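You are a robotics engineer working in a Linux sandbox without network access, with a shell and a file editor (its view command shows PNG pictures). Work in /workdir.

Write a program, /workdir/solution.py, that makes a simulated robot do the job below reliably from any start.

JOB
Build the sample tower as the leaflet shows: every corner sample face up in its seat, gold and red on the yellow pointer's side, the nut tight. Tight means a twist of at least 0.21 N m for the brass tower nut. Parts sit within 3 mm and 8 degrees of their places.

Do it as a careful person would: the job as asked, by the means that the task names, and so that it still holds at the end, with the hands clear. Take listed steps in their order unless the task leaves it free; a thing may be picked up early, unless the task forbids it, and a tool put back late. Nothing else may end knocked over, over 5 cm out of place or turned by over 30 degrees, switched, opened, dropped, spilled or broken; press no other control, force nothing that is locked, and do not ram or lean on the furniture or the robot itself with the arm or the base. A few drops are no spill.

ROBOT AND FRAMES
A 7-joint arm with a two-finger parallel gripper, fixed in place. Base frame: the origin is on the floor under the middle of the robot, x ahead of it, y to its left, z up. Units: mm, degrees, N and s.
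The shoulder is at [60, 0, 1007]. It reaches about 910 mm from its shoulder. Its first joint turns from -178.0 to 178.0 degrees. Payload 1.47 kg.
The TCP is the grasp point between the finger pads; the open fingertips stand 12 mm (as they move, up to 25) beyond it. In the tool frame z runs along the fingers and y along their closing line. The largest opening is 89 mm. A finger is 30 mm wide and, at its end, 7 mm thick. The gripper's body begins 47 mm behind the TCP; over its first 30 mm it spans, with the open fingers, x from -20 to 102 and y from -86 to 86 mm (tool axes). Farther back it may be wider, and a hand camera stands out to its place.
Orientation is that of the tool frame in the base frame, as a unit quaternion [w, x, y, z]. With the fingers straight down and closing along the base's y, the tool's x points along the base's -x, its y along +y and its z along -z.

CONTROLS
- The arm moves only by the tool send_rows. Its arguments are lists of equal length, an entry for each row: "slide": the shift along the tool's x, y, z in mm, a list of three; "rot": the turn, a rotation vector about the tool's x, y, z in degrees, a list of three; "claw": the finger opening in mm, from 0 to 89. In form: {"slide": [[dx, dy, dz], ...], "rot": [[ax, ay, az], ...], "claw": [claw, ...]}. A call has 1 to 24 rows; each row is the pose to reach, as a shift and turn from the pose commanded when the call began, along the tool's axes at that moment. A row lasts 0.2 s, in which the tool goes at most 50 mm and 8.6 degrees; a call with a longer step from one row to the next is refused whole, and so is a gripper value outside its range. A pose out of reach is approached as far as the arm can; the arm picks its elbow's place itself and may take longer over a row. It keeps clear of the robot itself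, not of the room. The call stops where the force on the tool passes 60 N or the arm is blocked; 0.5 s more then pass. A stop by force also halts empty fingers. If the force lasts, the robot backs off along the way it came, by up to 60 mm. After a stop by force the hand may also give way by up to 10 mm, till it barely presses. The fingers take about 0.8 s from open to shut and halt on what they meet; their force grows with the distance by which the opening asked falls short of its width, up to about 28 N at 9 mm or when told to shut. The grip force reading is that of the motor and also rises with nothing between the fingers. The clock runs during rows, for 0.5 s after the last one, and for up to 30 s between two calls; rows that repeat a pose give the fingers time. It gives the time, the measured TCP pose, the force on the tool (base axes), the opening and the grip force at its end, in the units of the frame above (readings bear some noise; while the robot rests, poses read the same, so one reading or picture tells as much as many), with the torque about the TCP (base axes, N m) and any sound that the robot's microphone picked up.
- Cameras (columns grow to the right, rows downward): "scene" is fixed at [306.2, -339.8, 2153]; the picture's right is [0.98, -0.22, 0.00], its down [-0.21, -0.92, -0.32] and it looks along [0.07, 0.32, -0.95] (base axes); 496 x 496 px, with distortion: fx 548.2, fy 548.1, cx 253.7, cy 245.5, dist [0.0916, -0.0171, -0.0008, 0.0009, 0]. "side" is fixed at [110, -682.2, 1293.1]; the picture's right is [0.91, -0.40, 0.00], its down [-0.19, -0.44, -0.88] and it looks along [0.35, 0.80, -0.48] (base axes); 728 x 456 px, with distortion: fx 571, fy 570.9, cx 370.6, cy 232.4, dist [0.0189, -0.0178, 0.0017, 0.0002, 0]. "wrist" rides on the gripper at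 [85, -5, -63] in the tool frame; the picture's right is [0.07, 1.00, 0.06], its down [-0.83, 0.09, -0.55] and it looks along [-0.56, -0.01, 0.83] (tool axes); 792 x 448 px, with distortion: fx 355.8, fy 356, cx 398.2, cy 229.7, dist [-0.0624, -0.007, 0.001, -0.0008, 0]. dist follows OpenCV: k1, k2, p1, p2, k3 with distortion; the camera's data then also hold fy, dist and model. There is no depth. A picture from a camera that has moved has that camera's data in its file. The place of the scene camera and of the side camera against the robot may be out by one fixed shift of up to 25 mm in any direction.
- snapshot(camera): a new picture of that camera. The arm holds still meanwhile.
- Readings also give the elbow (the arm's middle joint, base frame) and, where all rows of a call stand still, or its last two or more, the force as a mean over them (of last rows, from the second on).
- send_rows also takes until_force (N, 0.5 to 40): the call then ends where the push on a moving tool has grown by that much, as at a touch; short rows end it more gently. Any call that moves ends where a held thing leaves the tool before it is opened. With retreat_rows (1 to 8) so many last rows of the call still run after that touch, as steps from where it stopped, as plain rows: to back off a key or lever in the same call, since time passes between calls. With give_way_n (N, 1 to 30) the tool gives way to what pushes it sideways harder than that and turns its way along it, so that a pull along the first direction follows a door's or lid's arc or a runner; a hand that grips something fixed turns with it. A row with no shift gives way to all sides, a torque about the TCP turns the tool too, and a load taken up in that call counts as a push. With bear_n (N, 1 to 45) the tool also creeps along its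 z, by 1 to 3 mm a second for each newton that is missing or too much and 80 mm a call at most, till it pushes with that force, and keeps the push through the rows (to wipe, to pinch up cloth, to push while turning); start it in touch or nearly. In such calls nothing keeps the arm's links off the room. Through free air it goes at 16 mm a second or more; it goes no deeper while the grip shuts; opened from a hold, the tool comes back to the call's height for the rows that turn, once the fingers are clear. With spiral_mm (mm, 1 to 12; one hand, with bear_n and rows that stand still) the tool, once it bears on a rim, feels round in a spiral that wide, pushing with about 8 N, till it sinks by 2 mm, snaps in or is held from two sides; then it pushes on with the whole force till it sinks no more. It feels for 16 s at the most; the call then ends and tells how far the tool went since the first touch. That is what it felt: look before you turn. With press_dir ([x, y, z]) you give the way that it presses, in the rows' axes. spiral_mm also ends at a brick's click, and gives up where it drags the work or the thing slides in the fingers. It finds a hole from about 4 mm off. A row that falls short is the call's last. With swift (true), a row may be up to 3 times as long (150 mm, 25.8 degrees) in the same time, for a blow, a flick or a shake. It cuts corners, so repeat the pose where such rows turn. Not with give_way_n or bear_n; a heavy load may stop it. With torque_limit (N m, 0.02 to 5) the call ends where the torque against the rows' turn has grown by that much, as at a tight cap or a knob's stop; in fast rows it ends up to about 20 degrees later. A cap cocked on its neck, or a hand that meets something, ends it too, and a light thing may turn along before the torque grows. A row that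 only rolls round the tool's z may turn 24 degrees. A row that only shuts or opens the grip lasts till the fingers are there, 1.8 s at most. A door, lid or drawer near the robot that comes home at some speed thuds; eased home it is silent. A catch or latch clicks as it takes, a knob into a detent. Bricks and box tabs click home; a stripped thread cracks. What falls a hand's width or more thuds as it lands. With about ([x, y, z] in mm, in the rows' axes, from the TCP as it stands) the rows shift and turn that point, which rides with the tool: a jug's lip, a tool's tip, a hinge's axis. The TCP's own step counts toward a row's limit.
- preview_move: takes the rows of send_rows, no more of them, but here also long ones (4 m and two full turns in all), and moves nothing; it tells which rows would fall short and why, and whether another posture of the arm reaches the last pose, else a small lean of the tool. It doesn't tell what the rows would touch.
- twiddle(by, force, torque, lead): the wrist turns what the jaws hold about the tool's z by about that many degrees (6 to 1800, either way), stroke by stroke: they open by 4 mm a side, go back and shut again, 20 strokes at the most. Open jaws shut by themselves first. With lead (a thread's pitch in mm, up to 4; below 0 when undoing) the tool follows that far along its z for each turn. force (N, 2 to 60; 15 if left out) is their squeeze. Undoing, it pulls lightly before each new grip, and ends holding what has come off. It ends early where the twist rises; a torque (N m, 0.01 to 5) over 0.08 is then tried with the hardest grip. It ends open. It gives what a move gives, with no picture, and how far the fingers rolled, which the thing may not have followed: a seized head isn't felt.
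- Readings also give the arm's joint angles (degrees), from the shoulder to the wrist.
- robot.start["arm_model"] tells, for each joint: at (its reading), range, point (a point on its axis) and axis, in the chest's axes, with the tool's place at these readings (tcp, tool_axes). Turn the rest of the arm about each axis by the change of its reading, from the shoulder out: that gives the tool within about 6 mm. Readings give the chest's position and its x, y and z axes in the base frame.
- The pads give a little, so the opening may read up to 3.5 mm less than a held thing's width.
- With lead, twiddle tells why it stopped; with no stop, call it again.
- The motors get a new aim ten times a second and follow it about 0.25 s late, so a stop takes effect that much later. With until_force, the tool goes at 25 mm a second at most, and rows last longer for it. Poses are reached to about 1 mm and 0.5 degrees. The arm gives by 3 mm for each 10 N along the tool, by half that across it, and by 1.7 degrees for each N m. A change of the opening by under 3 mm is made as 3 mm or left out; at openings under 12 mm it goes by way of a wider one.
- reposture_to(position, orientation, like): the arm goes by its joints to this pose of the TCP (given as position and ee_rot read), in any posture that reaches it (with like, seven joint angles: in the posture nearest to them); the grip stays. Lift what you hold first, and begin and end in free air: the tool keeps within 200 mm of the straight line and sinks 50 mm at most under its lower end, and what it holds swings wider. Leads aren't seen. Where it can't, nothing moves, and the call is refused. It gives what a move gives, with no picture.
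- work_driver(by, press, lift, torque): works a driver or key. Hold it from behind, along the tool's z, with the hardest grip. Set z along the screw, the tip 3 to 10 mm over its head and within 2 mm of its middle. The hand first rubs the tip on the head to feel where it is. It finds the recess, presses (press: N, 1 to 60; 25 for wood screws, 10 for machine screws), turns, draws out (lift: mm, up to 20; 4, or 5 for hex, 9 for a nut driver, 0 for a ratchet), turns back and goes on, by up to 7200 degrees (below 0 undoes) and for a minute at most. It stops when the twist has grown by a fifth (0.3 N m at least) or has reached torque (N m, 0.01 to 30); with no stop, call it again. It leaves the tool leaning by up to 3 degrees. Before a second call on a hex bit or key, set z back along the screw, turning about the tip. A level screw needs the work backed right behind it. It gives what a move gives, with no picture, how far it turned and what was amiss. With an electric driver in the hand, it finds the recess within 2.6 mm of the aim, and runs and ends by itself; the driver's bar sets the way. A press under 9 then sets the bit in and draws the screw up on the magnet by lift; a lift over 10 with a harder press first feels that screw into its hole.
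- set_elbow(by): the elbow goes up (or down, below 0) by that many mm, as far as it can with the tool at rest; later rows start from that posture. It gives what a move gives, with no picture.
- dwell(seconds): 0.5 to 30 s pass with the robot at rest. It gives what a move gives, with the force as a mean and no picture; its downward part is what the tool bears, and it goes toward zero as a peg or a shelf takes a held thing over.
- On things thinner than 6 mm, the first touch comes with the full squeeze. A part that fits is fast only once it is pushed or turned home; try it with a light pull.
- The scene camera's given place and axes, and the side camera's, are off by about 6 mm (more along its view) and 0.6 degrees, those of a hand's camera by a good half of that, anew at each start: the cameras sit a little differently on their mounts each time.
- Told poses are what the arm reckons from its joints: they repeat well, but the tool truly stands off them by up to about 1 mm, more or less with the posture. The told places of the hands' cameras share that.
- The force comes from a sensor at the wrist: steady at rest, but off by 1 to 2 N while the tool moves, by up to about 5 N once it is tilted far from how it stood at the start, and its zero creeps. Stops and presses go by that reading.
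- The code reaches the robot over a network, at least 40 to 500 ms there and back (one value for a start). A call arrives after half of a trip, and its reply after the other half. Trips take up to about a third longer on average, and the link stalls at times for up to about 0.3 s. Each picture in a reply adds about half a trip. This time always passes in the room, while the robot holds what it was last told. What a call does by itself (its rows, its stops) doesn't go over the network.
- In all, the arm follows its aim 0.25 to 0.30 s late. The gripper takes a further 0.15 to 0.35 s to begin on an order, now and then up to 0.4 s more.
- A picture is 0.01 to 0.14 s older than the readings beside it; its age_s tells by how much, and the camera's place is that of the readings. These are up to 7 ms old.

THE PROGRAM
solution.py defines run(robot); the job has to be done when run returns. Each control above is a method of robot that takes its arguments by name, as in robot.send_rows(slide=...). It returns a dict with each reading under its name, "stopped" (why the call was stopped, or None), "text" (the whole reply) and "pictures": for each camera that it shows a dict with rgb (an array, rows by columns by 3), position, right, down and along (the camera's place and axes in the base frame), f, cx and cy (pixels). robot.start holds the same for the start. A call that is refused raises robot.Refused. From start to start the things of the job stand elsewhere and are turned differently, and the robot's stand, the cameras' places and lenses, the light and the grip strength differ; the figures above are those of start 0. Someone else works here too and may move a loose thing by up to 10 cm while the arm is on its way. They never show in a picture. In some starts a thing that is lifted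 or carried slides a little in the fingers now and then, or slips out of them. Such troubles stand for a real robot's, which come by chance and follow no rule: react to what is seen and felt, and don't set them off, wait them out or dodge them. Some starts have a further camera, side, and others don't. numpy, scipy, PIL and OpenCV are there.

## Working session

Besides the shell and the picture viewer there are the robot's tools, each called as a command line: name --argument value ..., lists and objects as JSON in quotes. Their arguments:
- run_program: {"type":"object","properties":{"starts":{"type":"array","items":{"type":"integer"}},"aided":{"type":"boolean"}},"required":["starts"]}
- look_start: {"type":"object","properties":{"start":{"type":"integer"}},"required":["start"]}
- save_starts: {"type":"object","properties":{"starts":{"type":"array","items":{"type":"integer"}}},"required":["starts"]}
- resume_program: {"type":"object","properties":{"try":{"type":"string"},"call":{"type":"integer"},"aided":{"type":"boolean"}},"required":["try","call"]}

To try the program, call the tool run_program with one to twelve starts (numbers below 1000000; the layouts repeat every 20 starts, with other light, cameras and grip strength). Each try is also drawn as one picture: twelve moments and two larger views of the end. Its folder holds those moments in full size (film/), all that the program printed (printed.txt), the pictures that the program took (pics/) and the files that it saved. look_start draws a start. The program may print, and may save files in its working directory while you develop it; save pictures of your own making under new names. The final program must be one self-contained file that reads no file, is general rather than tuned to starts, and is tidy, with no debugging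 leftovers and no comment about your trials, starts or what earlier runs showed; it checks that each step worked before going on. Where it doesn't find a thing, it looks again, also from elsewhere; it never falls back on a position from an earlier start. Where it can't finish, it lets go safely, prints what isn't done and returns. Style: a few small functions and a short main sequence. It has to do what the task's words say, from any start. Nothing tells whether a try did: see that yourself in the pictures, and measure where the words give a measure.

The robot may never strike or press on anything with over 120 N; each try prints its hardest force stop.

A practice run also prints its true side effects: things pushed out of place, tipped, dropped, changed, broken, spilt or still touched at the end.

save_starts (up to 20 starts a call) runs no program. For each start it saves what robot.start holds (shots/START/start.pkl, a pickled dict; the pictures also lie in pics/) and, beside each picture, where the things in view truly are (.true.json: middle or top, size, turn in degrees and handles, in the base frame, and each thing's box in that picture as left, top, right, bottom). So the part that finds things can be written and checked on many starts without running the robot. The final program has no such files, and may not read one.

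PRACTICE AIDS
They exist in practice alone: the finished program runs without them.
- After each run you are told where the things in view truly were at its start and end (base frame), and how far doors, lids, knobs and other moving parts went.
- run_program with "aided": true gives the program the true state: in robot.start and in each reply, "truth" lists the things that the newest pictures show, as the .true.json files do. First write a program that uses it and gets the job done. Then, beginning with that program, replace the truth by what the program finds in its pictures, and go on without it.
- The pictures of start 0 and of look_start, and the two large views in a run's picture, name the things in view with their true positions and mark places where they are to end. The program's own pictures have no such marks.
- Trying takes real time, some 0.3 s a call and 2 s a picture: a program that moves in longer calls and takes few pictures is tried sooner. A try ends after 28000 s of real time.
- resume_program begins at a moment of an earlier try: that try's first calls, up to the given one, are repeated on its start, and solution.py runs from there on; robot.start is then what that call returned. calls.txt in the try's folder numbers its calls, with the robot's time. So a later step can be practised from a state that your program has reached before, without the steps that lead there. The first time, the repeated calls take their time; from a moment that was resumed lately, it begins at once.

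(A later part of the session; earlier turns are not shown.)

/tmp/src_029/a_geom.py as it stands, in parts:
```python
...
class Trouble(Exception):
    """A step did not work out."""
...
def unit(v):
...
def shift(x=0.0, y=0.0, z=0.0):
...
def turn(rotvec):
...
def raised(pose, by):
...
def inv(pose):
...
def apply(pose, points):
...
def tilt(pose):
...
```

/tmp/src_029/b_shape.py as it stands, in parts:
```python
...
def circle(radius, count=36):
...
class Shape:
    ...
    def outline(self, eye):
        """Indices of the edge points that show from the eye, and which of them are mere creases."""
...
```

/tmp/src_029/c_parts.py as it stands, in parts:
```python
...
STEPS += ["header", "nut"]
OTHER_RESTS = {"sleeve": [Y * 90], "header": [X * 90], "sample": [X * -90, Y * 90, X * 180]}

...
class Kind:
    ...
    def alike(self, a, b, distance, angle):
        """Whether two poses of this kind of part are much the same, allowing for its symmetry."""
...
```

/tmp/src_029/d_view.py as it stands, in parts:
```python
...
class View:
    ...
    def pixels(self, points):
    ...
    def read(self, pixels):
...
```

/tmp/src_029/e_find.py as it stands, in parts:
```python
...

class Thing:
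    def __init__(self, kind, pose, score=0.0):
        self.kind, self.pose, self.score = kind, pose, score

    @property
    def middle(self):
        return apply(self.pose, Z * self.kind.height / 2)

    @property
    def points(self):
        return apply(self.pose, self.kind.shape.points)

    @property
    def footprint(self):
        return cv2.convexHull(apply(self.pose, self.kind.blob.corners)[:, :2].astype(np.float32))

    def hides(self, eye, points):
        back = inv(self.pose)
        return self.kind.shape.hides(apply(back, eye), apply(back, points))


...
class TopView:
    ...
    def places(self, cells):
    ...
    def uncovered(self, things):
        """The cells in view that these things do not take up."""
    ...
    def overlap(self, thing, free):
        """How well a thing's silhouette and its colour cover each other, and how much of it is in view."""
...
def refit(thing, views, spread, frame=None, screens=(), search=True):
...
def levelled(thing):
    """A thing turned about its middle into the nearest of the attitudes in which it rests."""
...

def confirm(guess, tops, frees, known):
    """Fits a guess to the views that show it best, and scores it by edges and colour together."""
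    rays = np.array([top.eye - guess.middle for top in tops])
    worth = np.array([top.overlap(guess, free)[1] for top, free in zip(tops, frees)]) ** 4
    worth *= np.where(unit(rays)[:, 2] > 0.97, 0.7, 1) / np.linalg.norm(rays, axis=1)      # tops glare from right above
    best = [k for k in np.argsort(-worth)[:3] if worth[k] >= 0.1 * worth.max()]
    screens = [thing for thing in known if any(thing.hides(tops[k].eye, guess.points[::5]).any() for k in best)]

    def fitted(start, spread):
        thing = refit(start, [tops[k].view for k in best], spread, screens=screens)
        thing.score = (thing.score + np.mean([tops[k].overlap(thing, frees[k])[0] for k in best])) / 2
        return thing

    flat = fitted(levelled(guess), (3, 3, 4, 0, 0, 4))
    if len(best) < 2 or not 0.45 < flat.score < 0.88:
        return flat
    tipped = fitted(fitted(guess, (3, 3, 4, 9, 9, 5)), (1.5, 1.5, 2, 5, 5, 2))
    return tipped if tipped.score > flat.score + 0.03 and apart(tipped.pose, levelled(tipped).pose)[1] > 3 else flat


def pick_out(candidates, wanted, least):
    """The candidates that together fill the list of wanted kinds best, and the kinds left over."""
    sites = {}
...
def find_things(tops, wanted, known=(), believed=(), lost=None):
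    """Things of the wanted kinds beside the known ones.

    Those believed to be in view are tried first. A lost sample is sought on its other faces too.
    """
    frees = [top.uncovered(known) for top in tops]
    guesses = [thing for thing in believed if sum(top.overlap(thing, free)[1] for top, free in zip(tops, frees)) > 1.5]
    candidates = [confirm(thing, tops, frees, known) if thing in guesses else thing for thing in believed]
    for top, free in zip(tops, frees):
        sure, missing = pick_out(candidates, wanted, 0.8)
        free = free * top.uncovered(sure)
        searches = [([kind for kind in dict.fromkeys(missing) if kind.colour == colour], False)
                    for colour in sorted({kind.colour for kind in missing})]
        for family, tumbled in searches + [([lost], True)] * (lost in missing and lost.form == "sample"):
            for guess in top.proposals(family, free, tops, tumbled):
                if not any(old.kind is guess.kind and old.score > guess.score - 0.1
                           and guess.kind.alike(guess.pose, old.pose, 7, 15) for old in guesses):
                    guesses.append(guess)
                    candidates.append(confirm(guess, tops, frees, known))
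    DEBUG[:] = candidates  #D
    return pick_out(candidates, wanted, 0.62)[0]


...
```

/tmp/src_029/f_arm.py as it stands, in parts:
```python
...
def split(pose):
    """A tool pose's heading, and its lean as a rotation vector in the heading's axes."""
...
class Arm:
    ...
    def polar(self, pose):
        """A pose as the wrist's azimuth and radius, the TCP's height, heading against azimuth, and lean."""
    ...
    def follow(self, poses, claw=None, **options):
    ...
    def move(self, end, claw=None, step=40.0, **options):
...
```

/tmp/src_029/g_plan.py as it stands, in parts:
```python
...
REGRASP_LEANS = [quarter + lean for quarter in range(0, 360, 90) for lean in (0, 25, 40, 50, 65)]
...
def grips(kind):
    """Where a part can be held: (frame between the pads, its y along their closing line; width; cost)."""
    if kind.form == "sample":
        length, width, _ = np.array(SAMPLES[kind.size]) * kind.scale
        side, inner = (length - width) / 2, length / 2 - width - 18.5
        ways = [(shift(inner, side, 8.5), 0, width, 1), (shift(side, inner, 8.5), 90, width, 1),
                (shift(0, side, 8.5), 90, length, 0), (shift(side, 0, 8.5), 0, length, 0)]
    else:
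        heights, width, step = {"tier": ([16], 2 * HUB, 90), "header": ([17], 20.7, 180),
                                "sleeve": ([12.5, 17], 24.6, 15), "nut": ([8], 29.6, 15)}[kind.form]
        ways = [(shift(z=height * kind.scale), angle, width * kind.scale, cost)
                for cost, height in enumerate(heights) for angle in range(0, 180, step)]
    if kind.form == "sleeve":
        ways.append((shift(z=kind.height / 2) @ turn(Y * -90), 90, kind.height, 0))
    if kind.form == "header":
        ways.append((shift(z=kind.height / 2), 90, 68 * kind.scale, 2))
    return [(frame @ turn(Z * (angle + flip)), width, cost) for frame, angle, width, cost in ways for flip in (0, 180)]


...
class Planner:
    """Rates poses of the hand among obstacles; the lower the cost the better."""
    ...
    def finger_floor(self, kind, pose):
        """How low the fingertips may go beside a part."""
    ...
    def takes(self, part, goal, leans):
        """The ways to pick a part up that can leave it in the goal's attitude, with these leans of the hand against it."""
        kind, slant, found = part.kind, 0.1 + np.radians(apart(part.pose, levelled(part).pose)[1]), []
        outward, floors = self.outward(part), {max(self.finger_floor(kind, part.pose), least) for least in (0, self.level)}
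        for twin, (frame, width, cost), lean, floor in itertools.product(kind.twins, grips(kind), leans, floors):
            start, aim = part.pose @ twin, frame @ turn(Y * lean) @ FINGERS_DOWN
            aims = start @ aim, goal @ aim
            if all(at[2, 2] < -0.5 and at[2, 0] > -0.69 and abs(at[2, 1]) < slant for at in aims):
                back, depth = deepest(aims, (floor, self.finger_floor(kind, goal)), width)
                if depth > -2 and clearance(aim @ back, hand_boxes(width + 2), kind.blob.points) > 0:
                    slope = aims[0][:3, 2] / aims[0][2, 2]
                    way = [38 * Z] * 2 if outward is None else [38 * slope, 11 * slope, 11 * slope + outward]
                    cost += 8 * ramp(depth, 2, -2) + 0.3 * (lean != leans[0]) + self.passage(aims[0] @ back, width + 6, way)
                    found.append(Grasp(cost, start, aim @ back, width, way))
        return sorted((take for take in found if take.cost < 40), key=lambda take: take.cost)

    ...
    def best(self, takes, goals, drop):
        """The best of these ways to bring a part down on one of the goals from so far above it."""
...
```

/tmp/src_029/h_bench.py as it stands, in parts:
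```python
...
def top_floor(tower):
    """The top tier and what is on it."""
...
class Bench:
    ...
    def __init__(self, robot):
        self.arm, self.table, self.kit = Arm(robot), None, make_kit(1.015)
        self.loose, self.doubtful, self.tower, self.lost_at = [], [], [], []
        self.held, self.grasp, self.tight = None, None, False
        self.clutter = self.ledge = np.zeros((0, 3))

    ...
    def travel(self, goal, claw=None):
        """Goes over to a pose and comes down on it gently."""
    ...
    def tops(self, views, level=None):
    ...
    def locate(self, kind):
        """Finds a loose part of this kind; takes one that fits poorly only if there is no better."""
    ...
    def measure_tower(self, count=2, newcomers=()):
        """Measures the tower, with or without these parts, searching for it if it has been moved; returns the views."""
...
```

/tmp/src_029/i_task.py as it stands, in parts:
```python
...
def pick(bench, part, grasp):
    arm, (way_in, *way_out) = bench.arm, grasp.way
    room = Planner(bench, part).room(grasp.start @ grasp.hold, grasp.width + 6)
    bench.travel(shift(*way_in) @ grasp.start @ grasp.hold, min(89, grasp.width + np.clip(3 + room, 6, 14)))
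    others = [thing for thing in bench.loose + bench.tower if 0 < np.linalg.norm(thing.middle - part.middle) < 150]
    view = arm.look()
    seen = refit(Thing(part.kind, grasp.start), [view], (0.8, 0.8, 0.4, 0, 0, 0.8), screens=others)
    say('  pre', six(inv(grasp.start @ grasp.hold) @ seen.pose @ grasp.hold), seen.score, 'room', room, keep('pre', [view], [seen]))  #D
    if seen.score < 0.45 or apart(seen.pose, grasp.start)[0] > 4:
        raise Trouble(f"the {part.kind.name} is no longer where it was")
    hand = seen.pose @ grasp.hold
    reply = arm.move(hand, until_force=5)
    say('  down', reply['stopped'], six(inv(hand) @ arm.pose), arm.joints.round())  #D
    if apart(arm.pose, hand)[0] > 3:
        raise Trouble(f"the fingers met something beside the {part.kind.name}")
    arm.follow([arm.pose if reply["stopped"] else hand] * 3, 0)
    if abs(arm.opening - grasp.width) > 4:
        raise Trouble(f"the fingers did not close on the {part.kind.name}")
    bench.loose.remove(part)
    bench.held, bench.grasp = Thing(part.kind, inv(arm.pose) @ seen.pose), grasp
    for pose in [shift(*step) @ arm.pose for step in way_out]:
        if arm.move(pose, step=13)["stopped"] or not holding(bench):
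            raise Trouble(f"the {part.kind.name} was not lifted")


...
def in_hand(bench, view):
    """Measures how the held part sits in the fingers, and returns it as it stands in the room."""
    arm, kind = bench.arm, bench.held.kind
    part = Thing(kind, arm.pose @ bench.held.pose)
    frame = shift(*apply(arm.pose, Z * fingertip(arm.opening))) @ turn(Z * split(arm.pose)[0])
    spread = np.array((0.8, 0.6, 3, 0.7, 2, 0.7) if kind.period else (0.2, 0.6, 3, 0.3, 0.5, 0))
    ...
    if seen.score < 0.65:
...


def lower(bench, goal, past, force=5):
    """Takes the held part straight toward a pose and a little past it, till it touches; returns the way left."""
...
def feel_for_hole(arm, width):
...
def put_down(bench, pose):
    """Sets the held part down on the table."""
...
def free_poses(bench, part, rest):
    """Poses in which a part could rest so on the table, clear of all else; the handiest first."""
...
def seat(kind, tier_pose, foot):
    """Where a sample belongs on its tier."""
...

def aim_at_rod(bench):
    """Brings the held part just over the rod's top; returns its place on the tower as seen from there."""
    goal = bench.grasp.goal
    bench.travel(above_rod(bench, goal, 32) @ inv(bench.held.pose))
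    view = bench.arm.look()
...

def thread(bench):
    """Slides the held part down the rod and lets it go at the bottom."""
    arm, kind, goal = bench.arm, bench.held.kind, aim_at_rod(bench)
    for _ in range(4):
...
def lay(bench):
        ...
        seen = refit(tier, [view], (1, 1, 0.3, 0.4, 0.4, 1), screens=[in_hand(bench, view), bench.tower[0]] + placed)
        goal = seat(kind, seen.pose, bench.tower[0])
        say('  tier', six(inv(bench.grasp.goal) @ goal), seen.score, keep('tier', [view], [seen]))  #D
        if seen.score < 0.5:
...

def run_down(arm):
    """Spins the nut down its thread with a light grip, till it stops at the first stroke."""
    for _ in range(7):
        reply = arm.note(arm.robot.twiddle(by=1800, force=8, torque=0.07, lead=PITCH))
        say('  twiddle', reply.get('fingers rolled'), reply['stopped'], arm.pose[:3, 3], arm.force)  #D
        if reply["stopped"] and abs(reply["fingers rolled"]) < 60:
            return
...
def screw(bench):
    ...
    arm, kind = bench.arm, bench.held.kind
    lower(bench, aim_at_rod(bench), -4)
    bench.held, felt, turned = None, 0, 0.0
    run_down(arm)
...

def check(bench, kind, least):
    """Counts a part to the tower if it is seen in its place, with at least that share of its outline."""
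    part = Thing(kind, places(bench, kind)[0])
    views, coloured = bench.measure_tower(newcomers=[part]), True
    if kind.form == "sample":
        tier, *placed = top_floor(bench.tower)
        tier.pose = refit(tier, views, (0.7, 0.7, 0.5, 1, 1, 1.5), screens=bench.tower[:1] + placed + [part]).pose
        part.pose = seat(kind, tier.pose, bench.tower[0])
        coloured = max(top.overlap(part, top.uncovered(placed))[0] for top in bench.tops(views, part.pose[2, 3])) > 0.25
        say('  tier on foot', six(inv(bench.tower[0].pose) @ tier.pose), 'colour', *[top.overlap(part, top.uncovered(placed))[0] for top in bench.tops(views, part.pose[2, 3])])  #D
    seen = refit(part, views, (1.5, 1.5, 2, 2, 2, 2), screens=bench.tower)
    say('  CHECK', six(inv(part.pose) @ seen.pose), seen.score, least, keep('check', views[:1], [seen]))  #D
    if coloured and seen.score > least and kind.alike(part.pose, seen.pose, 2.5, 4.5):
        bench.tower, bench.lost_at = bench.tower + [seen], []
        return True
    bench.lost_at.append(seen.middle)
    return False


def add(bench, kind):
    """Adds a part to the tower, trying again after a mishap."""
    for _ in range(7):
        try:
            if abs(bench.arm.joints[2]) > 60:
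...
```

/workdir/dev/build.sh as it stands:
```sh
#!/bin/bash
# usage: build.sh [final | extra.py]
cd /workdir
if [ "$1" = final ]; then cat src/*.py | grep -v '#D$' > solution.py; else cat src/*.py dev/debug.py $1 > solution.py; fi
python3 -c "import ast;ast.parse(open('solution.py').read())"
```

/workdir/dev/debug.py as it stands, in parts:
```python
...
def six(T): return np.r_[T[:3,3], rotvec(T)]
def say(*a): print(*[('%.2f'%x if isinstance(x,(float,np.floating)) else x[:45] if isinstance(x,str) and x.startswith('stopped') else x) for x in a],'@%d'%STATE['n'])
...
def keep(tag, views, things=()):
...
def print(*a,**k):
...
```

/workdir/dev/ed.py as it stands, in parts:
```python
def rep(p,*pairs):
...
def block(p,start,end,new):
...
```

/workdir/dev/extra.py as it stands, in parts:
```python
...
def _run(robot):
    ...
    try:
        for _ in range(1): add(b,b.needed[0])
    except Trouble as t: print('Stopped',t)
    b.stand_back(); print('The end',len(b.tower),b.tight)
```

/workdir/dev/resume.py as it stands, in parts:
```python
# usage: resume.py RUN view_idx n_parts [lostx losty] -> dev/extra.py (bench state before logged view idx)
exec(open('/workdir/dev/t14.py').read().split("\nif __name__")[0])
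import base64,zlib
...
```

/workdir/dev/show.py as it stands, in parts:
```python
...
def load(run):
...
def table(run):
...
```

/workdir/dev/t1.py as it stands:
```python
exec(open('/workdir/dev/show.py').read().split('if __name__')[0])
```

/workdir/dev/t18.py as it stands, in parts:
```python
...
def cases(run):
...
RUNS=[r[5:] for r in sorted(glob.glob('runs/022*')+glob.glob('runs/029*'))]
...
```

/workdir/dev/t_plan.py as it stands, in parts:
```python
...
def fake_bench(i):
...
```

resume_program --try "029_start217" --call 85

```text
start 217: the program ran to its end; ended at 218 s after 13 calls; force stops 0; side effects: the hand isn't clear of tower foot; picture: runs/031_start217/film.png
truly, at the start (base frame, mm): tower foot middle [578.0, 98.0, 844.0], turned -108.0 degrees; black sleeve middle [481.0, 572.0, 757.0], turned 63.0 degrees; large tier middle [689.0, 466.0, 766.0], turned 1.0 degrees; large gold corner sample middle [517.0, -87.0, 763.0], turned -59.0 degrees; large red corner sample middle [638.0, -111.0, 763.0], turned 119.0 degrees; large blue corner sample middle [432.0, -39.0, 763.0], turned 63.0 degrees; large white corner sample middle [598.0, -97.0, 763.0], turned -63.0 degrees; black sleeve middle [493.0, 464.0, 766.0], turned 35.0 degrees; medium tier middle [509.0, 295.0, 766.0], turned 83.0 degrees; medium gold corner sample middle [481.0, -222.0, 762.0], turned -61.0 degrees; medium red corner sample middle [633.0, -245.0, 762.0], turned -136.0 degrees; medium blue corner sample middle [554.0, -216.0, 762.0], turned -108.0 degrees; medium white corner sample middle [402.0, -178.0, 762.0], turned -35.0 degrees; black sleeve middle [474.0, 396.0, 766.0], turned -132.0 degrees; small tier middle [733.0, 248.0,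 766.0], turned -63.0 degrees; small gold corner sample middle [606.0, -322.0, 762.0], turned 122.0 degrees
truly, at the end (base frame, mm): tower foot middle [579.0, 98.0, 844.0], turned -108.0 degrees; black sleeve middle [481.0, 572.0, 757.0], turned 63.0 degrees; large tier middle [593.0, 94.0, 799.0], turned -18.0 degrees; large gold corner sample middle [517.0, -87.0, 763.0], turned -59.0 degrees; large red corner sample middle [638.0, -111.0, 763.0], turned 119.0 degrees; large blue corner sample middle [432.0, -39.0, 763.0], turned 63.0 degrees; large white corner sample middle [598.0, -97.0, 763.0], turned -63.0 degrees; black sleeve middle [493.0, 464.0, 766.0], turned 35.0 degrees; medium tier middle [509.0, 295.0, 766.0], turned 83.0 degrees; medium gold corner sample middle [481.0, -222.0, 762.0], turned -61.0 degrees; medium red corner sample middle [633.0, -245.0, 762.0], turned -136.0 degrees; medium blue corner sample middle [554.0, -216.0, 762.0], turned -108.0 degrees; medium white corner sample middle [402.0, -178.0, 762.0], turned -35.0 degrees; black sleeve middle [594.0, 93.0, 775.0], turned 158.0 degrees; small tier middle [733.0, 248.0, 766.0], turned -63.0 degrees; small gold corner sample middle [606.0, -322.0, 762.0], turned 122.0 degrees
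  ease  [ 0.1 -0.5  0.1  0.2 -0.   0. ] [ 2.6 -1.1 -0.4] 25.5 1.2
  shut  [ 0.1 -0.5  0.1  0.2 -0.  -0. ] [ 1.2 -0.9 -0.1] 25.5 27.0
  ease 25.5  [ 0.1 -0.6  0.3  0.2 -0.  -0. ] [ 1.2 -0.7 -0.3] 25.5 1.0
  shut  [ 0.1 -0.6  0.3  0.2 -0.  -0. ] [ 1.  -0.6 -0.3] 25.5 28.1
  ease 25.5  [ 0.1 -0.5  0.4  0.2 -0.  -0. ] [ 1.  -0.4 -0.3] 25.5 0.4
  shut  [ 0.1 -0.6  0.3  0.2 -0.  -0. ] [ 1.2 -0.5 -0.3] 25.5 28.0
  ease 27.0  [ 0.  -0.4  0.5  0.2 -0.  -0. ] [ 0.9 -0.5 -0.3] 27.4 0.0
  shut  [ 0.1 -0.6  0.4  0.2 -0.  -0. ] [ 1.1 -0.6 -0.2] 25.5 28.0
  ease 29.0  [ 0.1 -0.6  0.4  0.2 -0.  -0. ] [ 0.9 -0.4 -0.2] 29.2 0.1
  shut  [ 0.  -0.6  0.4  0.2 -0.  -0. ] [ 0.8 -0.6 -0.1] 25.5 27.6
  ease 35.5  [ 0.1 -0.6  0.4  0.2 -0.  -0. ] [ 1.1 -0.4 -0.2] 35.1 0.0
wall 31 cpu 0
```

```bash
cd /workdir; diff -rq src /tmp/src_029; sed -n '/^small gold sample at/,/CHECK/p' runs/029_start203/trace.txt | grep -v route | cut -c1-130; k=$(sed -n '/^small gold sample at/,/CHECK/p' runs/029_start203/trace.txt | tail -1 | sed 's/.*#\([0-9]*\).*/\1/'); python3 dev/show.py 029_start203 $((k-4))c $((k-2))c $((k-1))c
```

```text
small gold sample at [ 260.7 -331.5  749.9] tilt 17.47 0.88 @488
  plan 1.67 41.30 inf @488
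  pre [ 0.3 -0.4  0.1 -0.1  0.   0.2] 0.88 room 30.00 #190 @491
  down None [-0.1 -0.5  0.1 -0.4 -0.3  0.2] [-39.   4. -20. 150.  46.  22. -92.] @492
  inhand [-0.8 -0.4 -1.4 -0.3 -1.5  0.1] 0.96 41.20 #191 @497
  tier [ 0.  -0.1  0.   0.2 -0.2 -0. ] 0.94 #192 @497
  lower False [-1.3  0.   8.7  0.1  0.2 -0.3] [ 0.7 -1.  -0.2] @498
  inhand [-0.5 -0.3 -0.8 -0.3  0.6  0.1] 0.94 41.20 #193 @499
  tier [-0.  -0.1 -0.2  0.1 -0.1 -0. ] 0.90 #194 @499
  lower False [ 0.9  0.4 -0.2 -0.  -0.4 -0.2] [ 0.3 -0.5  0.4] @500
  tower [-0.3 -0.2  0.   0.   0.  -0.3] 0.85 0.80 #196 @507
  tier on foot [  0.2   0.  129.2  -0.2   0.   90.3] colour 0.68 0.58 @507
  CHECK [ 0.3  1.9  0.4 -0.7  0.1  0.2] 0.85 0.50 #197 @507
```

View /workdir/v/a.png

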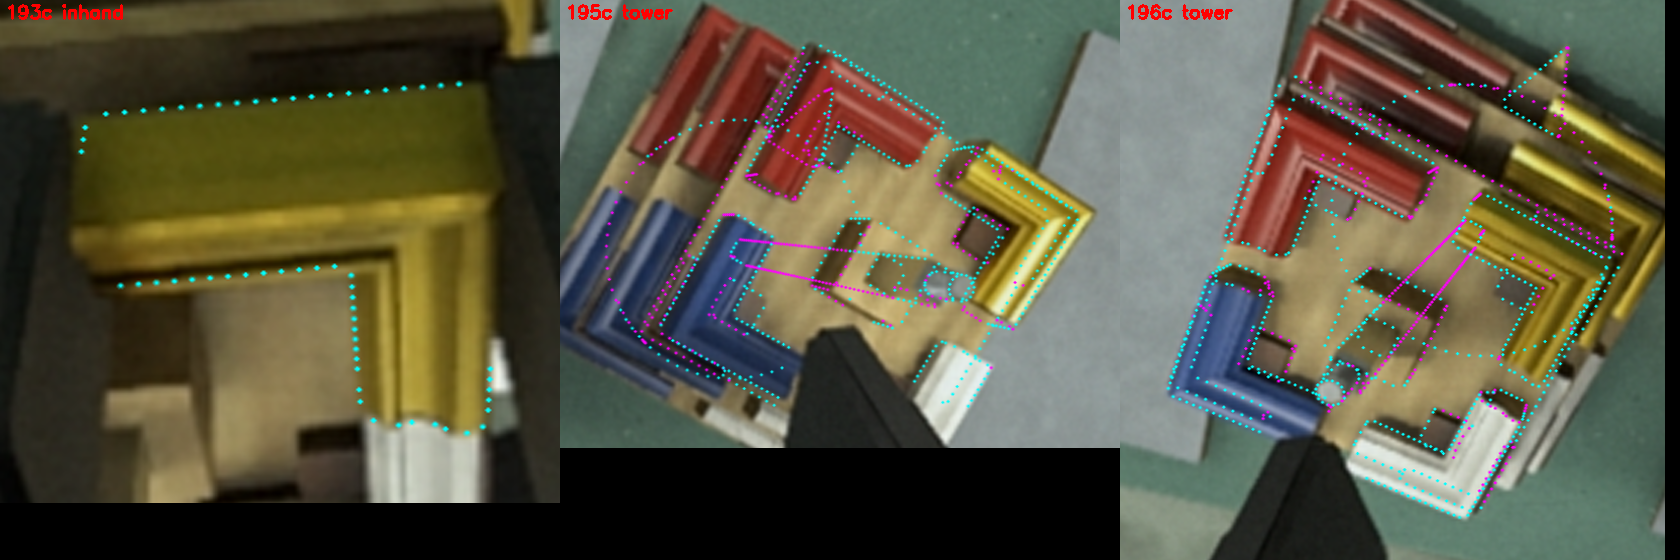

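```bash
cd /workdir && cat dev/ed.py | head -20 && cat > /tmp/e.py <<'E'
import sys; sys.path.insert(0,'/workdir/dev')
from ed import *
rep('src/c_parts.py','''"sample": [X * -90, Y * 90, X * 180]}''','''"nut": [Y * 90, X * 180], "sample": [X * -90, Y * 90, X * 180]}''')
rep('src/g_plan.py','''        ways = [(shift(inner, side, 8.5), 0, width, 1), (shift(side, inner, 8.5), 90, width, 1),
                (shift(0, side, 8.5), 90, length, 0), (shift(side, 0, 8.5), 0, length, 0)]''',
'''        ways = [(shift(inner, side, 8.5), 0, width, 1.5), (shift(side, inner, 8.5), 90, width, 1.5),
                (shift(0, side, 8.5), 270, length, 0), (shift(side, 0, 8.5), 180, length, 0)]''',
'''    return [(frame @ turn(Z * (angle + flip)), width, cost) for frame, angle, width, cost in ways for flip in (0, 180)]''',
'''    flips = {0: 0, 180: 1.2 * (kind.form == "sample")}          # a held sample is measured best with its free leg toward the camera
    return [(frame @ turn(Z * (angle + flip)), width, cost + flips[flip]) for frame, angle, width, cost in ways for flip in flips]''')
rep('src/e_find.py','''def confirm(guess, tops, frees, known):''','''def right_way_up(nut, views):
    """The nut, turned over if the views show its blind hole on its top, or none on its underside."""
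    over, votes = nut.pose @ shift(z=nut.kind.height) @ turn(X * 180), 0
    for view, (pose, sign) in itertools.product(views, ((nut.pose, 1), (over, -1))):
        if unit(apply(inv(pose), view.pose[:3, 3]))[2] < -0.3:
            middle, rim = (np.median(view.read(view.pixels(apply(pose, np.c_[circle(r), [0] * 36])))[:, 1]) for r in (2, 9))
            votes += sign * (0.7 - middle / (rim + 1))
    return Thing(nut.kind, over, nut.score) if votes < 0 else nut


def confirm(guess, tops, frees, known):''',
'''    screens = [thing for thing in known if any(thing.hides(tops[k].eye, guess.points[::5]).any() for k in best)]

    def fitted(start, spread):
        thing = refit(start, [tops[k].view for k in best], spread, screens=screens)
        thing.score = (thing.score + np.mean([tops[k].overlap(thing, frees[k])[0] for k in best])) / 2
        return thing
''','''    screens = [thing for thing in known if any(thing.hides(tops[k].eye, guess.points[::5]).any() for k in best)]
    kind, views = guess.kind, [tops[k].view for k in best]
    allowance = 1.15 if kind.colour in ("black", "white") else 1          # gloss and shadows blur these

    def fitted(start, spread):
        thing = refit(start, views, spread, screens=screens)
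        thing.score = (thing.score + allowance * np.mean([tops[k].overlap(thing, frees[k])[0] for k in best])) / 2
        return right_way_up(thing, views) if kind.form == "nut" else thing
''',
'''(1.5, 1.5, 2, 5, 5, 2))
''','''(1.5, 1.5, 2, 5, 5, 2))
    if kind.form == "sleeve" and flat.score < 0.75:          # its silhouette tells little of how it lies
        poses = [shift(*tipped.middle) @ turn(Z * angle) @ turn(Y * 90) @ shift(z=-kind.height / 2) for angle in range(0, 180, 30)]
        flat = max([flat] + [fitted(Thing(kind, pose), (3, 3, 5, 0, 0, 10)) for pose in poses], key=lambda thing: thing.score)
        flat = fitted(flat, (2, 2, 3, 0, 0, 6))
''',
'''    candidates = [confirm(thing, tops, frees, known) if thing in guesses else thing for thing in believed]
''','''    candidates = list(believed) + [confirm(thing, tops, frees, known) for thing in guesses]
    for thing in guesses:
        thing.score = LEAST_SCORE + 0.001          # kept on the map unless something fits better
''','''pick_out(candidates, wanted, 0.62)[0]''','''pick_out(candidates, wanted, LEAST_SCORE)[0]''',
'''class Thing:
''','''LEAST_SCORE = 0.62


class Thing:
''')
rep('src/h_bench.py','''        self.held, self.grasp, self.tight = None, None, False''','''        self.held, self.grasp, self.setbacks, self.tight = None, None, 0, False''')
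rep('src/i_task.py','''    if seen.score < 0.45 or apart''','''    if seen.score < max(0.62 - 0.09 * bench.setbacks, 0.44) or apart''',
'''    bench.held, bench.grasp = Thing(part.kind, inv(arm.pose) @ seen.pose), grasp
''','''    bench.held = Thing(part.kind, inv(arm.pose) @ seen.pose)
    bench.grasp = grasp._replace(hold=inv(bench.held.pose))
''',
'''    part = Thing(kind, arm.pose @ bench.held.pose)
    frame =''','''    part = Thing(kind, arm.pose @ inv(bench.grasp.hold))
    frame =''',
'''def aim_at_rod(bench):''','''def aim_at_rod(bench, goal):''','''    goal = bench.grasp.goal
    bench.travel(above''','''    bench.travel(above''','''bench.held.kind, aim_at_rod(bench)''','''bench.held.kind, aim_at_rod(bench, bench.grasp.goal)''',
'''        goal = seat(kind, seen.pose, bench.tower[0])
''','''        goal = seat(kind, seen.pose, bench.tower[0]) @ shift(-0.3, -0.3)          # the inner stop has the wider chamfer
''',
'''def run_down(arm):''','''def start_nut(bench):
    """Presses the held nut onto the stud and turns it, till a light pull shows that the thread has caught."""
    arm = bench.arm
    goal = min(places(bench, bench.held.kind), key=lambda pose: abs(arm.polar(pose @ bench.grasp.hold)[3] - 75))
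    for attempt in range(3):
        lower(bench, aim_at_rod(bench, goal), -4)
        if attempt:
            feel_for_hole(arm, 3)
        arm.follow([arm.pose @ turn(Z * max(0, 15 * k)) for k in range(-5, 13)], bear_n=5)
        hand = arm.pose
        say('  started', hand[:3, 3], arm.force, arm.joints, arm.reply['stopped'])  #D
        arm.move(raised(hand, 14), step=1.5, until_force=9)
        say('  pull', (arm.pose - hand)[:3, 3], arm.force, arm.reply['stopped'])  #D
        if (arm.pose - hand)[2, 3] < 2.5:
            return
    raise Trouble("the nut does not catch on its thread")


def run_down(arm):''',
'''        if reply["stopped"] and abs(''','''        if arm.opening < 20:
            break
        if reply["stopped"] and abs(''',
'''    lower(bench, aim_at_rod(bench), -4)
''','''    start_nut(bench)
''',
'''    views, coloured = bench''','''    views, seated = bench''',
'''    for _ in range(7):
        try:''','''    for bench.setbacks in range(7):
        try:''')
block('src/i_task.py','def check(','def add(','''def check(bench, kind, least):
    """Counts a part to the tower if it is seen in its place, with at least that share of its outline."""
    part = Thing(kind, places(bench, kind)[0])
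    views = bench.measure_tower(newcomers=[part])
    if kind.form == "sample":
        tier, *placed = top_floor(bench.tower)
        tier.pose = refit(tier, views, (0.7, 0.7, 0.5, 1, 1, 1.5), screens=bench.tower[:1] + placed + [part]).pose
        part.pose = seat(kind, tier.pose, bench.tower[0])
        say('  tier on foot', six(inv(bench.tower[0].pose) @ tier.pose), 'colour', *[top.overlap(part, top.uncovered(placed))[0] for top in bench.tops(views, part.pose[2, 3])])  #D
    seen = refit(part, views, (1.5, 1.5, 2, 2, 2, 2), screens=bench.tower)
    say('  CHECK', six(inv(part.pose) @ seen.pose), seen.score, least, keep('check', views[:1], [seen]))  #D
    in_place = seen.score > least and kind.alike(part.pose, seen.pose, 2.5, 4.5)
    if in_place and kind.form == "sample":
        x, y, z = apply(inv(part.pose), seen.pose[:3, 3])
        colour = max(top.overlap(part, top.uncovered(placed))[0] for top in bench.tops(views, part.pose[2, 3]))
        in_place = colour > 0.25 and max(x, y) + z / 2 < 1.9 + 0.2 * bench.setbacks          # else it rides on the fence
    if in_place:
        bench.tower.append(seen)
    bench.lost_at = [] if in_place else bench.lost_at + [seen.middle]
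    return in_place


''')
rep('src/i_task.py','''    for bench.setbacks in range(7):
        try:''','''    for attempt in range(7):
        bench.setbacks = attempt
        try:''')
E
python3 /tmp/e.py && dev/build.sh && sed -n '/^def check/,/^def run(/p' src/i_task.py | tail -28 | head -14; cat runs/022*/trace.txt runs/029*/trace.txt | grep -A1 "tier on foot" | grep CHECK | grep " 0.50 #" | tr -d '[]' | awk '{m=$2>$3?$2:$3; print m+$4/2}' | sort -n | tail -22 | tr '\n' ' '; export OMP_NUM_THREADS=1 OPENBLAS_NUM_THREADS=1; python3 dev/t19.py | grep " e0"
```

```text
def rep(p,*pairs):
    p='/workdir/src/'+p; s=open(p).read()
    for a,b in zip(pairs[::2],pairs[1::2]):
        assert s.count(a)==1,(s.count(a),a); s=s.replace(a,b)
    open(p,'w').write(s)
def block(p,start,end,new):
    p='/workdir/src/'+p; s=open(p).read(); a=s.index(start); b=s.index(end,a+1) if end else len(s)
    open(p,'w').write(s[:a]+new+s[b:])
0.9 0.9 0.9 0.95 0.95 0.95 1 1 1 1.05 1.1 1.2 1.2 1.75 1.95 2.1 2.1 3.1 3.1 4.05 4.5 6.05 2_start2 137 medium red sample [519. 131. 763.] 0.77 e0.47 t0
2_start2 145 medium red sample [518. 135. 792.] 0.78 e0.73 t16
9_start204 154 sleeve [323. 645. 759.] 0.58 e0.60 t96 | 0.56 e0.57 t20
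9_start204 158 sleeve [315. 639. 769.] 0.59 e0.58 t90 | 0.54 e0.45 t16
9_start204 163 sleeve [276. 407. 770.] 0.43 e0.16 t0 | 0.30 e0.34 t90
9_start204 165 sleeve [238. 500. 770.] 0.45 e0.24 t0 | 0.45 e0.23 t0
9_start204 167 sleeve [322. 645. 759.] 0.67 e0.78 t90 | 0.48 e0.44 t0
9_start204 177 sleeve [740. 376. 779.] 0.39 e0.39 t90 | 0.35 e0.29 t0
9_start204 179 sleeve [322. 645. 759.] 0.62 e0.55 t90 | 0.56 e0.50 t104
9_start204 181 sleeve [279. 410. 769.] 0.35 e0.38 t90 | 0.32 e0.31 t0
9_start204 206 sleeve [741. 376. 778.] 0.39 e0.40 t90 | 0.33 e0.30 t0
9_start215 214 small white sample [779. 398. 762.] 0.53 e0.42 t0 | 0.43 e0.34 t0Traceback (most recent call last):
  File "/tmp/e.py", line 3, in <module>
    rep('src/c_parts.py','''"sample": [X * -90, Y * 90, X * 180]}''','''"nut": [Y * 90, X * 180], "sample": [X * -90, Y * 90, X * 180]}''')
    ~~~^^^^^^^^^^^^^^^^^^^^^^^^^^^^^^^^^^^^^^^^^^^^^^^^^^^^^^^^^^^^^^^^^^^^^^^^^^^^^^^^^^^^^^^^^^^^^^^^^^^^^^^^^^^^^^^^^^^^^^^^^^^^^^^^^^^^
  File "/workdir/dev/ed.py", line 2, in rep
    p='/workdir/src/'+p; s=open(p).read()
                           ~~~~^^^
FileNotFoundError: [Errno 2] No such file or directory: '/workdir/src/src/c_parts.py'
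```

```bash
cd /workdir && sed -i "s#('src/#('#g; s/< 1.9 + 0.2/< 1.6 + 0.2/" /tmp/e.py && python3 /tmp/e.py && dev/build.sh && export OMP_NUM_THREADS=1 OPENBLAS_NUM_THREADS=1 && python3 dev/t19.py | grep " e0"; cat > /tmp/q.py <<'E'
exec(open('dev/t18.py').read().split("\nif __name__")[0])
for run in RUNS:
    for k,t,views in cases(run):
        if t.kind.form=='nut':
            over=t.pose@shift(z=t.kind.height)
            print('%.0f'%tilt(right_way_up(t,views).pose),*['%.2f'%np.divide(*[np.median(v.read(v.pixels(apply(over,np.c_[circle(r),[0]*36])))[:,1]) for r in (2,9)]) for v in views],end=' | ')
E
python3 /tmp/q.py
```

```text
2_start2 137 medium red sample [519. 131. 763.] 0.77 e0.47 t0
2_start2 145 medium red sample [518. 135. 792.] 0.78 e0.73 t16
9_start204 154 sleeve [323. 645. 759.] 0.70 e0.73 t90 | 0.70 e0.74 t90
9_start204 158 sleeve [315. 639. 769.] 0.80 e0.84 t90 | 0.80 e0.84 t90
9_start204 163 sleeve [276. 407. 770.] 0.48 e0.16 t0 | 0.31 e0.34 t90
9_start204 165 sleeve [238. 500. 770.] 0.50 e0.23 t0 | 0.50 e0.24 t0
9_start204 167 sleeve [322. 645. 759.] 0.70 e0.78 t90 | 0.70 e0.78 t90
9_start204 177 sleeve [740. 376. 779.] 0.42 e0.39 t90 | 0.38 e0.29 t0
9_start204 179 sleeve [322. 645. 759.] 0.74 e0.70 t90 | 0.74 e0.70 t90
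9_start204 181 sleeve [279. 410. 769.] 0.38 e0.38 t90 | 0.34 e0.31 t0
9_start204 206 sleeve [741. 376. 778.] 0.42 e0.40 t90 | 0.36 e0.30 t0
9_start215 214 small white sample [779. 398. 762.] 0.57 e0.42 t0 | 0.47 e0.34 t0
0 1.03 1.02 | 0 1.01 1.00 | 0 0.99 1.01 | 4 0.93 1.01 | 0 1.01 1.00 | 0 1.00 1.00 | 0 0.97 1.00 | 0 1.00 1.02 | 0 1.03 0.99 | 0 1.00 1.02 | 0 1.00 0.99 | 0 0.99 0.98 | 0 1.04 1.01 | 0 0.98 1.02 | 0 1.02 0.96 | 0 1.02 1.02 | 0 0.98 1.04 | 0 0.96 1.03 | 0 1.00 0.99 | 0 1.04 0.97 | 0 0.96 1.04 | 9 1.06 0.66 | 0 1.00 1.00 | 
```

```bash
cd /workdir && sed -i 's/votes += sign \* (0.7 - /votes += sign * (0.78 - /' src/e_find.py && python3 dev/resume.py 029_start217 199 1 && python3 - <<'E'
s=open('/workdir/dev/extra.py').read()
s=s.replace("    try:\n        for _ in range(1)","""    kind=b.kit['nut']
    for rest in kind.rests[1:]:
        part=b.locate(kind); pl=Planner(b,part); takes=pl.takes(part,rest[0],REGRASP_LEANS)[:20]
        g=min((pl.best(takes,[p],30) for p in itertools.islice(free_poses(b,part,rest),16)),key=lambda g:g.cost)
        _print('flip',tilt(part.pose),part.score,len(takes),g.cost); pick(b,part,g); put_down(b,g.goal)
    b.loose=[]; b.lost_at=[g.goal[:3,3]]
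    try:
        for _ in range(1)""")
open('/workdir/dev/extra.py','w').write(s)
E
dev/build.sh dev/extra.py
```

```text
20 ['nut'] 1
```

resume_program --try "029_start217" --call 516

```text
start 217: the program crashed; ended at 1081 s after 14 calls; force stops 1, the hardest at 60 N; side effects: none; picture: runs/032_start217/film.png
truly, at the start (base frame, mm): tower foot middle [578.0, 98.0, 844.0], turned -108.0 degrees; black sleeve middle [481.0, 572.0, 757.0], turned 63.0 degrees; large tier middle [689.0, 466.0, 766.0], turned 1.0 degrees; large gold corner sample middle [517.0, -87.0, 763.0], turned -59.0 degrees; large red corner sample middle [638.0, -111.0, 763.0], turned 119.0 degrees; large blue corner sample middle [432.0, -39.0, 763.0], turned 63.0 degrees; large white corner sample middle [598.0, -97.0, 763.0], turned -63.0 degrees; black sleeve middle [493.0, 464.0, 766.0], turned 35.0 degrees; medium tier middle [509.0, 295.0, 766.0], turned 83.0 degrees; medium gold corner sample middle [481.0, -222.0, 762.0], turned -61.0 degrees; medium red corner sample middle [633.0, -245.0, 762.0], turned -136.0 degrees; medium blue corner sample middle [554.0, -216.0, 762.0], turned -108.0 degrees; medium white corner sample middle [402.0, -178.0, 762.0], turned -35.0 degrees; black sleeve middle [474.0, 396.0, 766.0], turned -132.0 degrees; small tier middle [733.0, 248.0, 766.0], turned -63.0 degrees; small gold corner sample middle [606.0, -322.0, 762.0], turned 122.0 degrees
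truly, at the end (base frame, mm): tower foot middle [578.0, 98.0, 844.0], turned -108.0 degrees; black sleeve middle [592.0, 94.0, 822.0], turned 28.0 degrees; large tier middle [592.0, 94.0, 799.0], turned -21.0 degrees; large gold corner sample middle [566.0, 153.0, 801.0], turned -110.0 degrees; large red corner sample middle [533.0, 68.0, 801.0], turned -20.0 degrees; large blue corner sample middle [618.0, 35.0, 801.0], turned 69.0 degrees; large white corner sample middle [651.0, 120.0, 802.0], turned 159.0 degrees; black sleeve middle [592.0, 94.0, 870.0], turned 0.0 degrees; medium tier middle [592.0, 94.0, 846.0], turned 70.0 degrees; medium gold corner sample middle [571.0, 141.0, 848.0], turned -111.0 degrees; medium red corner sample middle [545.0, 72.0, 848.0], turned -20.0 degrees; medium blue corner sample middle [614.0, 47.0, 848.0], turned 70.0 degrees; medium white corner sample middle [639.0, 115.0, 848.0], turned 160.0 degrees; black sleeve middle [593.0, 95.0, 775.0], turned -149.0 degrees; small tier middle [592.0, 94.0, 893.0], turned -109.0 degrees; small gold corner sample middle [574.0, 130.0, 895.0], turned -109.0 degrees
flip 0.0 0.8516905849946137 0 inf
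wall 19 cpu 1
Traceback (most recent call last):
  File "solution.py", line 1724, in run
    try: _run(Spy(robot))
         ~~~~^^^^^^^^^^^^
  File "solution.py", line 1745, in _run
    _print('flip',tilt(part.pose),part.score,len(takes),g.cost); pick(b,part,g); put_down(b,g.goal)
                                                                 ~~~~^^^^^^^^^^
  File "solution.py", line 1305, in pick
    arm, (way_in, *way_out) = bench.arm, grasp.way
         ^^^^^^^^^^^^^^^^^^
TypeError: cannot unpack non-iterable NoneType object
```

```bash
cd /workdir && python3 - <<'E'
import sys; sys.path.insert(0,'/workdir/dev')
from ed import *
rep('g_plan.py','''(floor, self.finger_floor(kind, goal)), width)''','''(floor, goal_floor), width)''',
'''        for twin, (frame''','''        goal_floor = self.finger_floor(kind, goal) - 7 * (kind.form == "nut")          # too flat to be set right down when turned over
        for twin, (frame''')
E
dev/build.sh dev/extra.py
```

```text
(no output)
```

resume_program --try "029_start217" --call 516

```text
start 217: the program crashed; ended at 1113 s after 28 calls; force stops 0; side effects: none; picture: runs/033_start217/film.png
truly, at the start (base frame, mm): tower foot middle [578.0, 98.0, 844.0], turned -108.0 degrees; black sleeve middle [481.0, 572.0, 757.0], turned 63.0 degrees; large tier middle [689.0, 466.0, 766.0], turned 1.0 degrees; large gold corner sample middle [517.0, -87.0, 763.0], turned -59.0 degrees; large red corner sample middle [638.0, -111.0, 763.0], turned 119.0 degrees; large blue corner sample middle [432.0, -39.0, 763.0], turned 63.0 degrees; large white corner sample middle [598.0, -97.0, 763.0], turned -63.0 degrees; black sleeve middle [493.0, 464.0, 766.0], turned 35.0 degrees; medium tier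 middle [509.0, 295.0, 766.0], turned 83.0 degrees; medium gold corner sample middle [481.0, -222.0, 762.0], turned -61.0 degrees; medium red corner sample middle [633.0, -245.0, 762.0], turned -136.0 degrees; medium blue corner sample middle [554.0, -216.0, 762.0], turned -108.0 degrees; medium white corner sample middle [402.0, -178.0, 762.0], turned -35.0 degrees; black sleeve middle [474.0, 396.0, 766.0], turned -132.0 degrees; small tier middle [733.0, 248.0, 766.0], turned -63.0 degrees; small gold corner sample middle [606.0, -322.0, 762.0], turned 122.0 degrees
truly, at the end (base frame, mm): tower foot middle [578.0, 98.0, 844.0], turned -108.0 degrees; large tier middle [592.0, 94.0, 799.0], turned -21.0 degrees; large gold corner sample middle [566.0, 153.0, 801.0], turned -110.0 degrees; large red corner sample middle [533.0, 68.0, 801.0], turned -20.0 degrees; large blue corner sample middle [618.0, 35.0, 801.0], turned 69.0 degrees; large white corner sample middle [651.0, 120.0, 802.0], turned 159.0 degrees; black sleeve middle [592.0, 94.0, 870.0], turned 0.0 degrees; medium tier middle [592.0, 94.0, 846.0], turned 70.0 degrees; medium gold corner sample middle [571.0, 141.0, 848.0], turned -111.0 degrees; medium red corner sample middle [545.0, 72.0, 848.0], turned -20.0 degrees; medium blue corner sample middle [614.0, 47.0, 848.0], turned 70.0 degrees; medium white corner sample middle [639.0, 115.0, 848.0], turned 160.0 degrees; small tier middle [592.0, 94.0, 893.0], turned -109.0 degrees; small gold corner sample middle [574.0, 130.0, 895.0], turned -109.0 degrees; small red corner sample middle [555.0, 76.0, 895.0], turned -19.0 degrees; small blue corner sample middle [610.0, 58.0, 895.0], turned 70.0 degrees
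flip 0.0 0.8671194813533001 2 3.661348976200408
flip 84.47614080818782 0.8747382967760746 0 inf
wall 54 cpu 2
Traceback (most recent call last):
  File "solution.py", line 1725, in run
    try: _run(Spy(robot))
         ~~~~^^^^^^^^^^^^
  File "solution.py", line 1746, in _run
    _print('flip',tilt(part.pose),part.score,len(takes),g.cost); pick(b,part,g); put_down(b,g.goal)
                                                                 ~~~~^^^^^^^^^^
  File "solution.py", line 1306, in pick
    arm, (way_in, *way_out) = bench.arm, grasp.way
         ^^^^^^^^^^^^^^^^^^
TypeError: cannot unpack non-iterable NoneType object
```

```bash
cd /workdir && cut -c1-140 runs/033_start217/trace.txt | tail -9; cat > /tmp/q.py <<'E'
exec(open('/workdir/dev/t9.py').read().split("\nif __name__")[0])
L,kit=load('033_start217'); t=L[-1][2][0]; print(t.pose, t.middle, table('029_start217').level)
b=fake_bench(17); b.kit=kit; b.table=table('029_start217'); b.loose=[t]
for P in (t,levelled(t)):
  for r in (0,2): print([(round(g.cost,1),round(180-tilt(g.start@g.hold))) for g in Planner(b,t).takes(P,t.kind.rests[r][0],REGRASP_LEANS)])
print(len(L))
E
python3 /tmp/q.py | sed 's/np.float64//g'; python3 dev/show.py 033_start217 5c 6c
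```

```text
  tower [-0.  -0.1  0.6  0.   0.  -0.1] 0.75 0.73 #1 @7
 inspect [616.1 336.5 761.7] 1 / 1 #3 @12
nut at [616.  336.6 754.3] tilt 0.00 0.87 @12
  pre [ 0.4  0.2 -0.4  0.   0.   0. ] 0.87 room 30.00 #4 @14
  down None [-0.2 -0.3 -0.  -0.  -0.2  0.1] [  7.  40.  31. 107. -97.  35. -71.] @15
  route [  0  -1  -1  -1  -1  -1  -1  -1  -1  -1  -1  -1  -1  -1  -1  -1  -1  -1  -1  -1  -1  -1  -1  -1  -1  -1  -1  -1  -1  -1  -1  -1  -1
  lower True [-3.  -0.7 -0.1 -0.4 -0.2 -0.2] [0.6 0.3 0.1] @20
 inspect [486.7 282.6 771.4] 1 / 1 #6 @28
nut at [492.7 277.4 767.7] tilt 84.48 0.87 @28
[[ -0.08  -0.64  -0.76 492.74]
 [  0.06  -0.77   0.64 277.42]
 [ -1.     0.     0.1  767.69]
 [  0.     0.     0.     1.  ]] [487.05 282.2  768.41] 753.0857004218102
[((0.3), 34), ((0.7), 44), ((1.0), 59)]
[((33.6), 56)]
[((2.6), 40), ((3.0), 50)]
[((2.7), 40), ((25.0), 50)]
7
```

View /workdir/v/a.png

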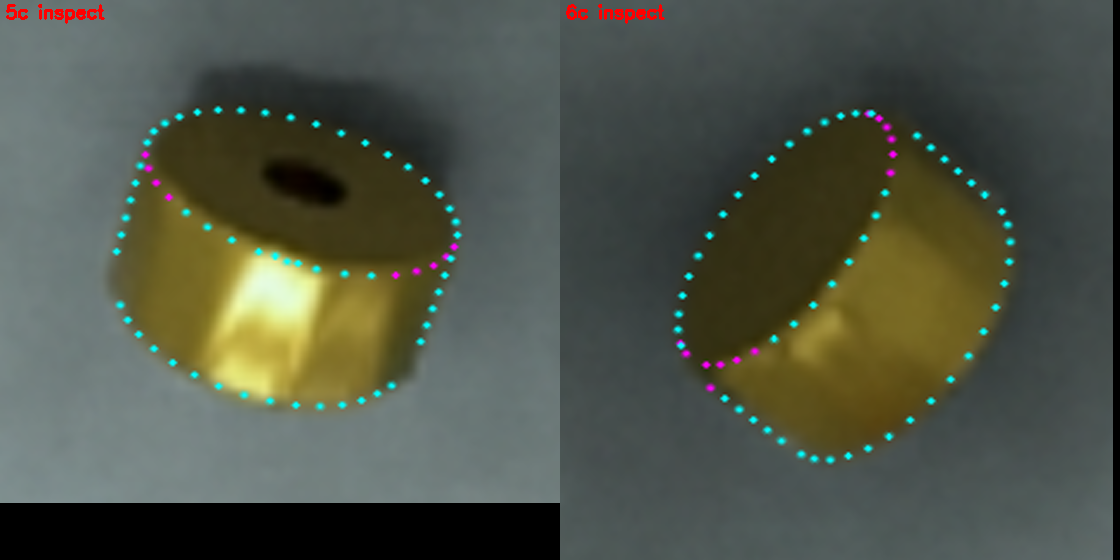

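```bash
cd /workdir && sed -i 's/part=b.locate(kind); pl=/part=b.locate(kind); part.pose=levelled(part).pose; pl=/' dev/extra.py && dev/build.sh dev/extra.py
```

```text
(no output)
```

resume_program --try "029_start217" --call 516

```text
start 217: the program crashed; ended at 1112 s after 28 calls; force stops 0; side effects: none; picture: runs/034_start217/film.png
truly, at the start (base frame, mm): tower foot middle [578.0, 98.0, 844.0], turned -108.0 degrees; black sleeve middle [481.0, 572.0, 757.0], turned 63.0 degrees; large tier middle [689.0, 466.0, 766.0], turned 1.0 degrees; large gold corner sample middle [517.0, -87.0, 763.0], turned -59.0 degrees; large red corner sample middle [638.0, -111.0, 763.0], turned 119.0 degrees; large blue corner sample middle [432.0, -39.0, 763.0], turned 63.0 degrees; large white corner sample middle [598.0, -97.0, 763.0], turned -63.0 degrees; black sleeve middle [493.0, 464.0, 766.0], turned 35.0 degrees; medium tier middle [509.0, 295.0, 766.0], turned 83.0 degrees; medium gold corner sample middle [481.0, -222.0, 762.0], turned -61.0 degrees; medium red corner sample middle [633.0, -245.0, 762.0], turned -136.0 degrees; medium blue corner sample middle [554.0, -216.0, 762.0], turned -108.0 degrees; medium white corner sample middle [402.0, -178.0, 762.0], turned -35.0 degrees; black sleeve middle [474.0, 396.0, 766.0], turned -132.0 degrees; small tier middle [733.0, 248.0, 766.0], turned -63.0 degrees; small gold corner sample middle [606.0, -322.0, 762.0], turned 122.0 degrees
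truly, at the end (base frame, mm): tower foot middle [578.0, 98.0, 844.0], turned -108.0 degrees; large tier middle [592.0, 94.0, 799.0], turned -21.0 degrees; large gold corner sample middle [566.0, 153.0, 801.0], turned -110.0 degrees; large red corner sample middle [533.0, 68.0, 801.0], turned -20.0 degrees; large blue corner sample middle [618.0, 35.0, 801.0], turned 69.0 degrees; large white corner sample middle [651.0, 120.0, 802.0], turned 159.0 degrees; black sleeve middle [592.0, 94.0, 870.0], turned 0.0 degrees; medium tier middle [592.0, 94.0, 846.0], turned 70.0 degrees; medium gold corner sample middle [571.0, 141.0, 848.0], turned -111.0 degrees; medium red corner sample middle [545.0, 72.0, 848.0], turned -20.0 degrees; medium blue corner sample middle [614.0, 47.0, 848.0], turned 70.0 degrees; medium white corner sample middle [639.0, 115.0, 848.0], turned 160.0 degrees; small tier middle [592.0, 94.0, 893.0], turned -109.0 degrees; small gold corner sample middle [574.0, 130.0, 895.0], turned -109.0 degrees; small red corner sample middle [555.0, 76.0, 895.0], turned -19.0 degrees; small blue corner sample middle [610.0, 58.0, 895.0], turned 70.0 degrees
flip 0.0 0.8797668456046015 2 3.6753127995517922
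flip 89.99999999999996 0.9079167296416586 0 inf
wall 52 cpu 2
Traceback (most recent call last):
  File "solution.py", line 1725, in run
    try: _run(Spy(robot))
         ~~~~^^^^^^^^^^^^
  File "solution.py", line 1746, in _run
    _print('flip',tilt(part.pose),part.score,len(takes),g.cost); pick(b,part,g); put_down(b,g.goal)
                                                                 ~~~~^^^^^^^^^^
  File "solution.py", line 1306, in pick
    arm, (way_in, *way_out) = bench.arm, grasp.way
         ^^^^^^^^^^^^^^^^^^
TypeError: cannot unpack non-iterable NoneType object
```

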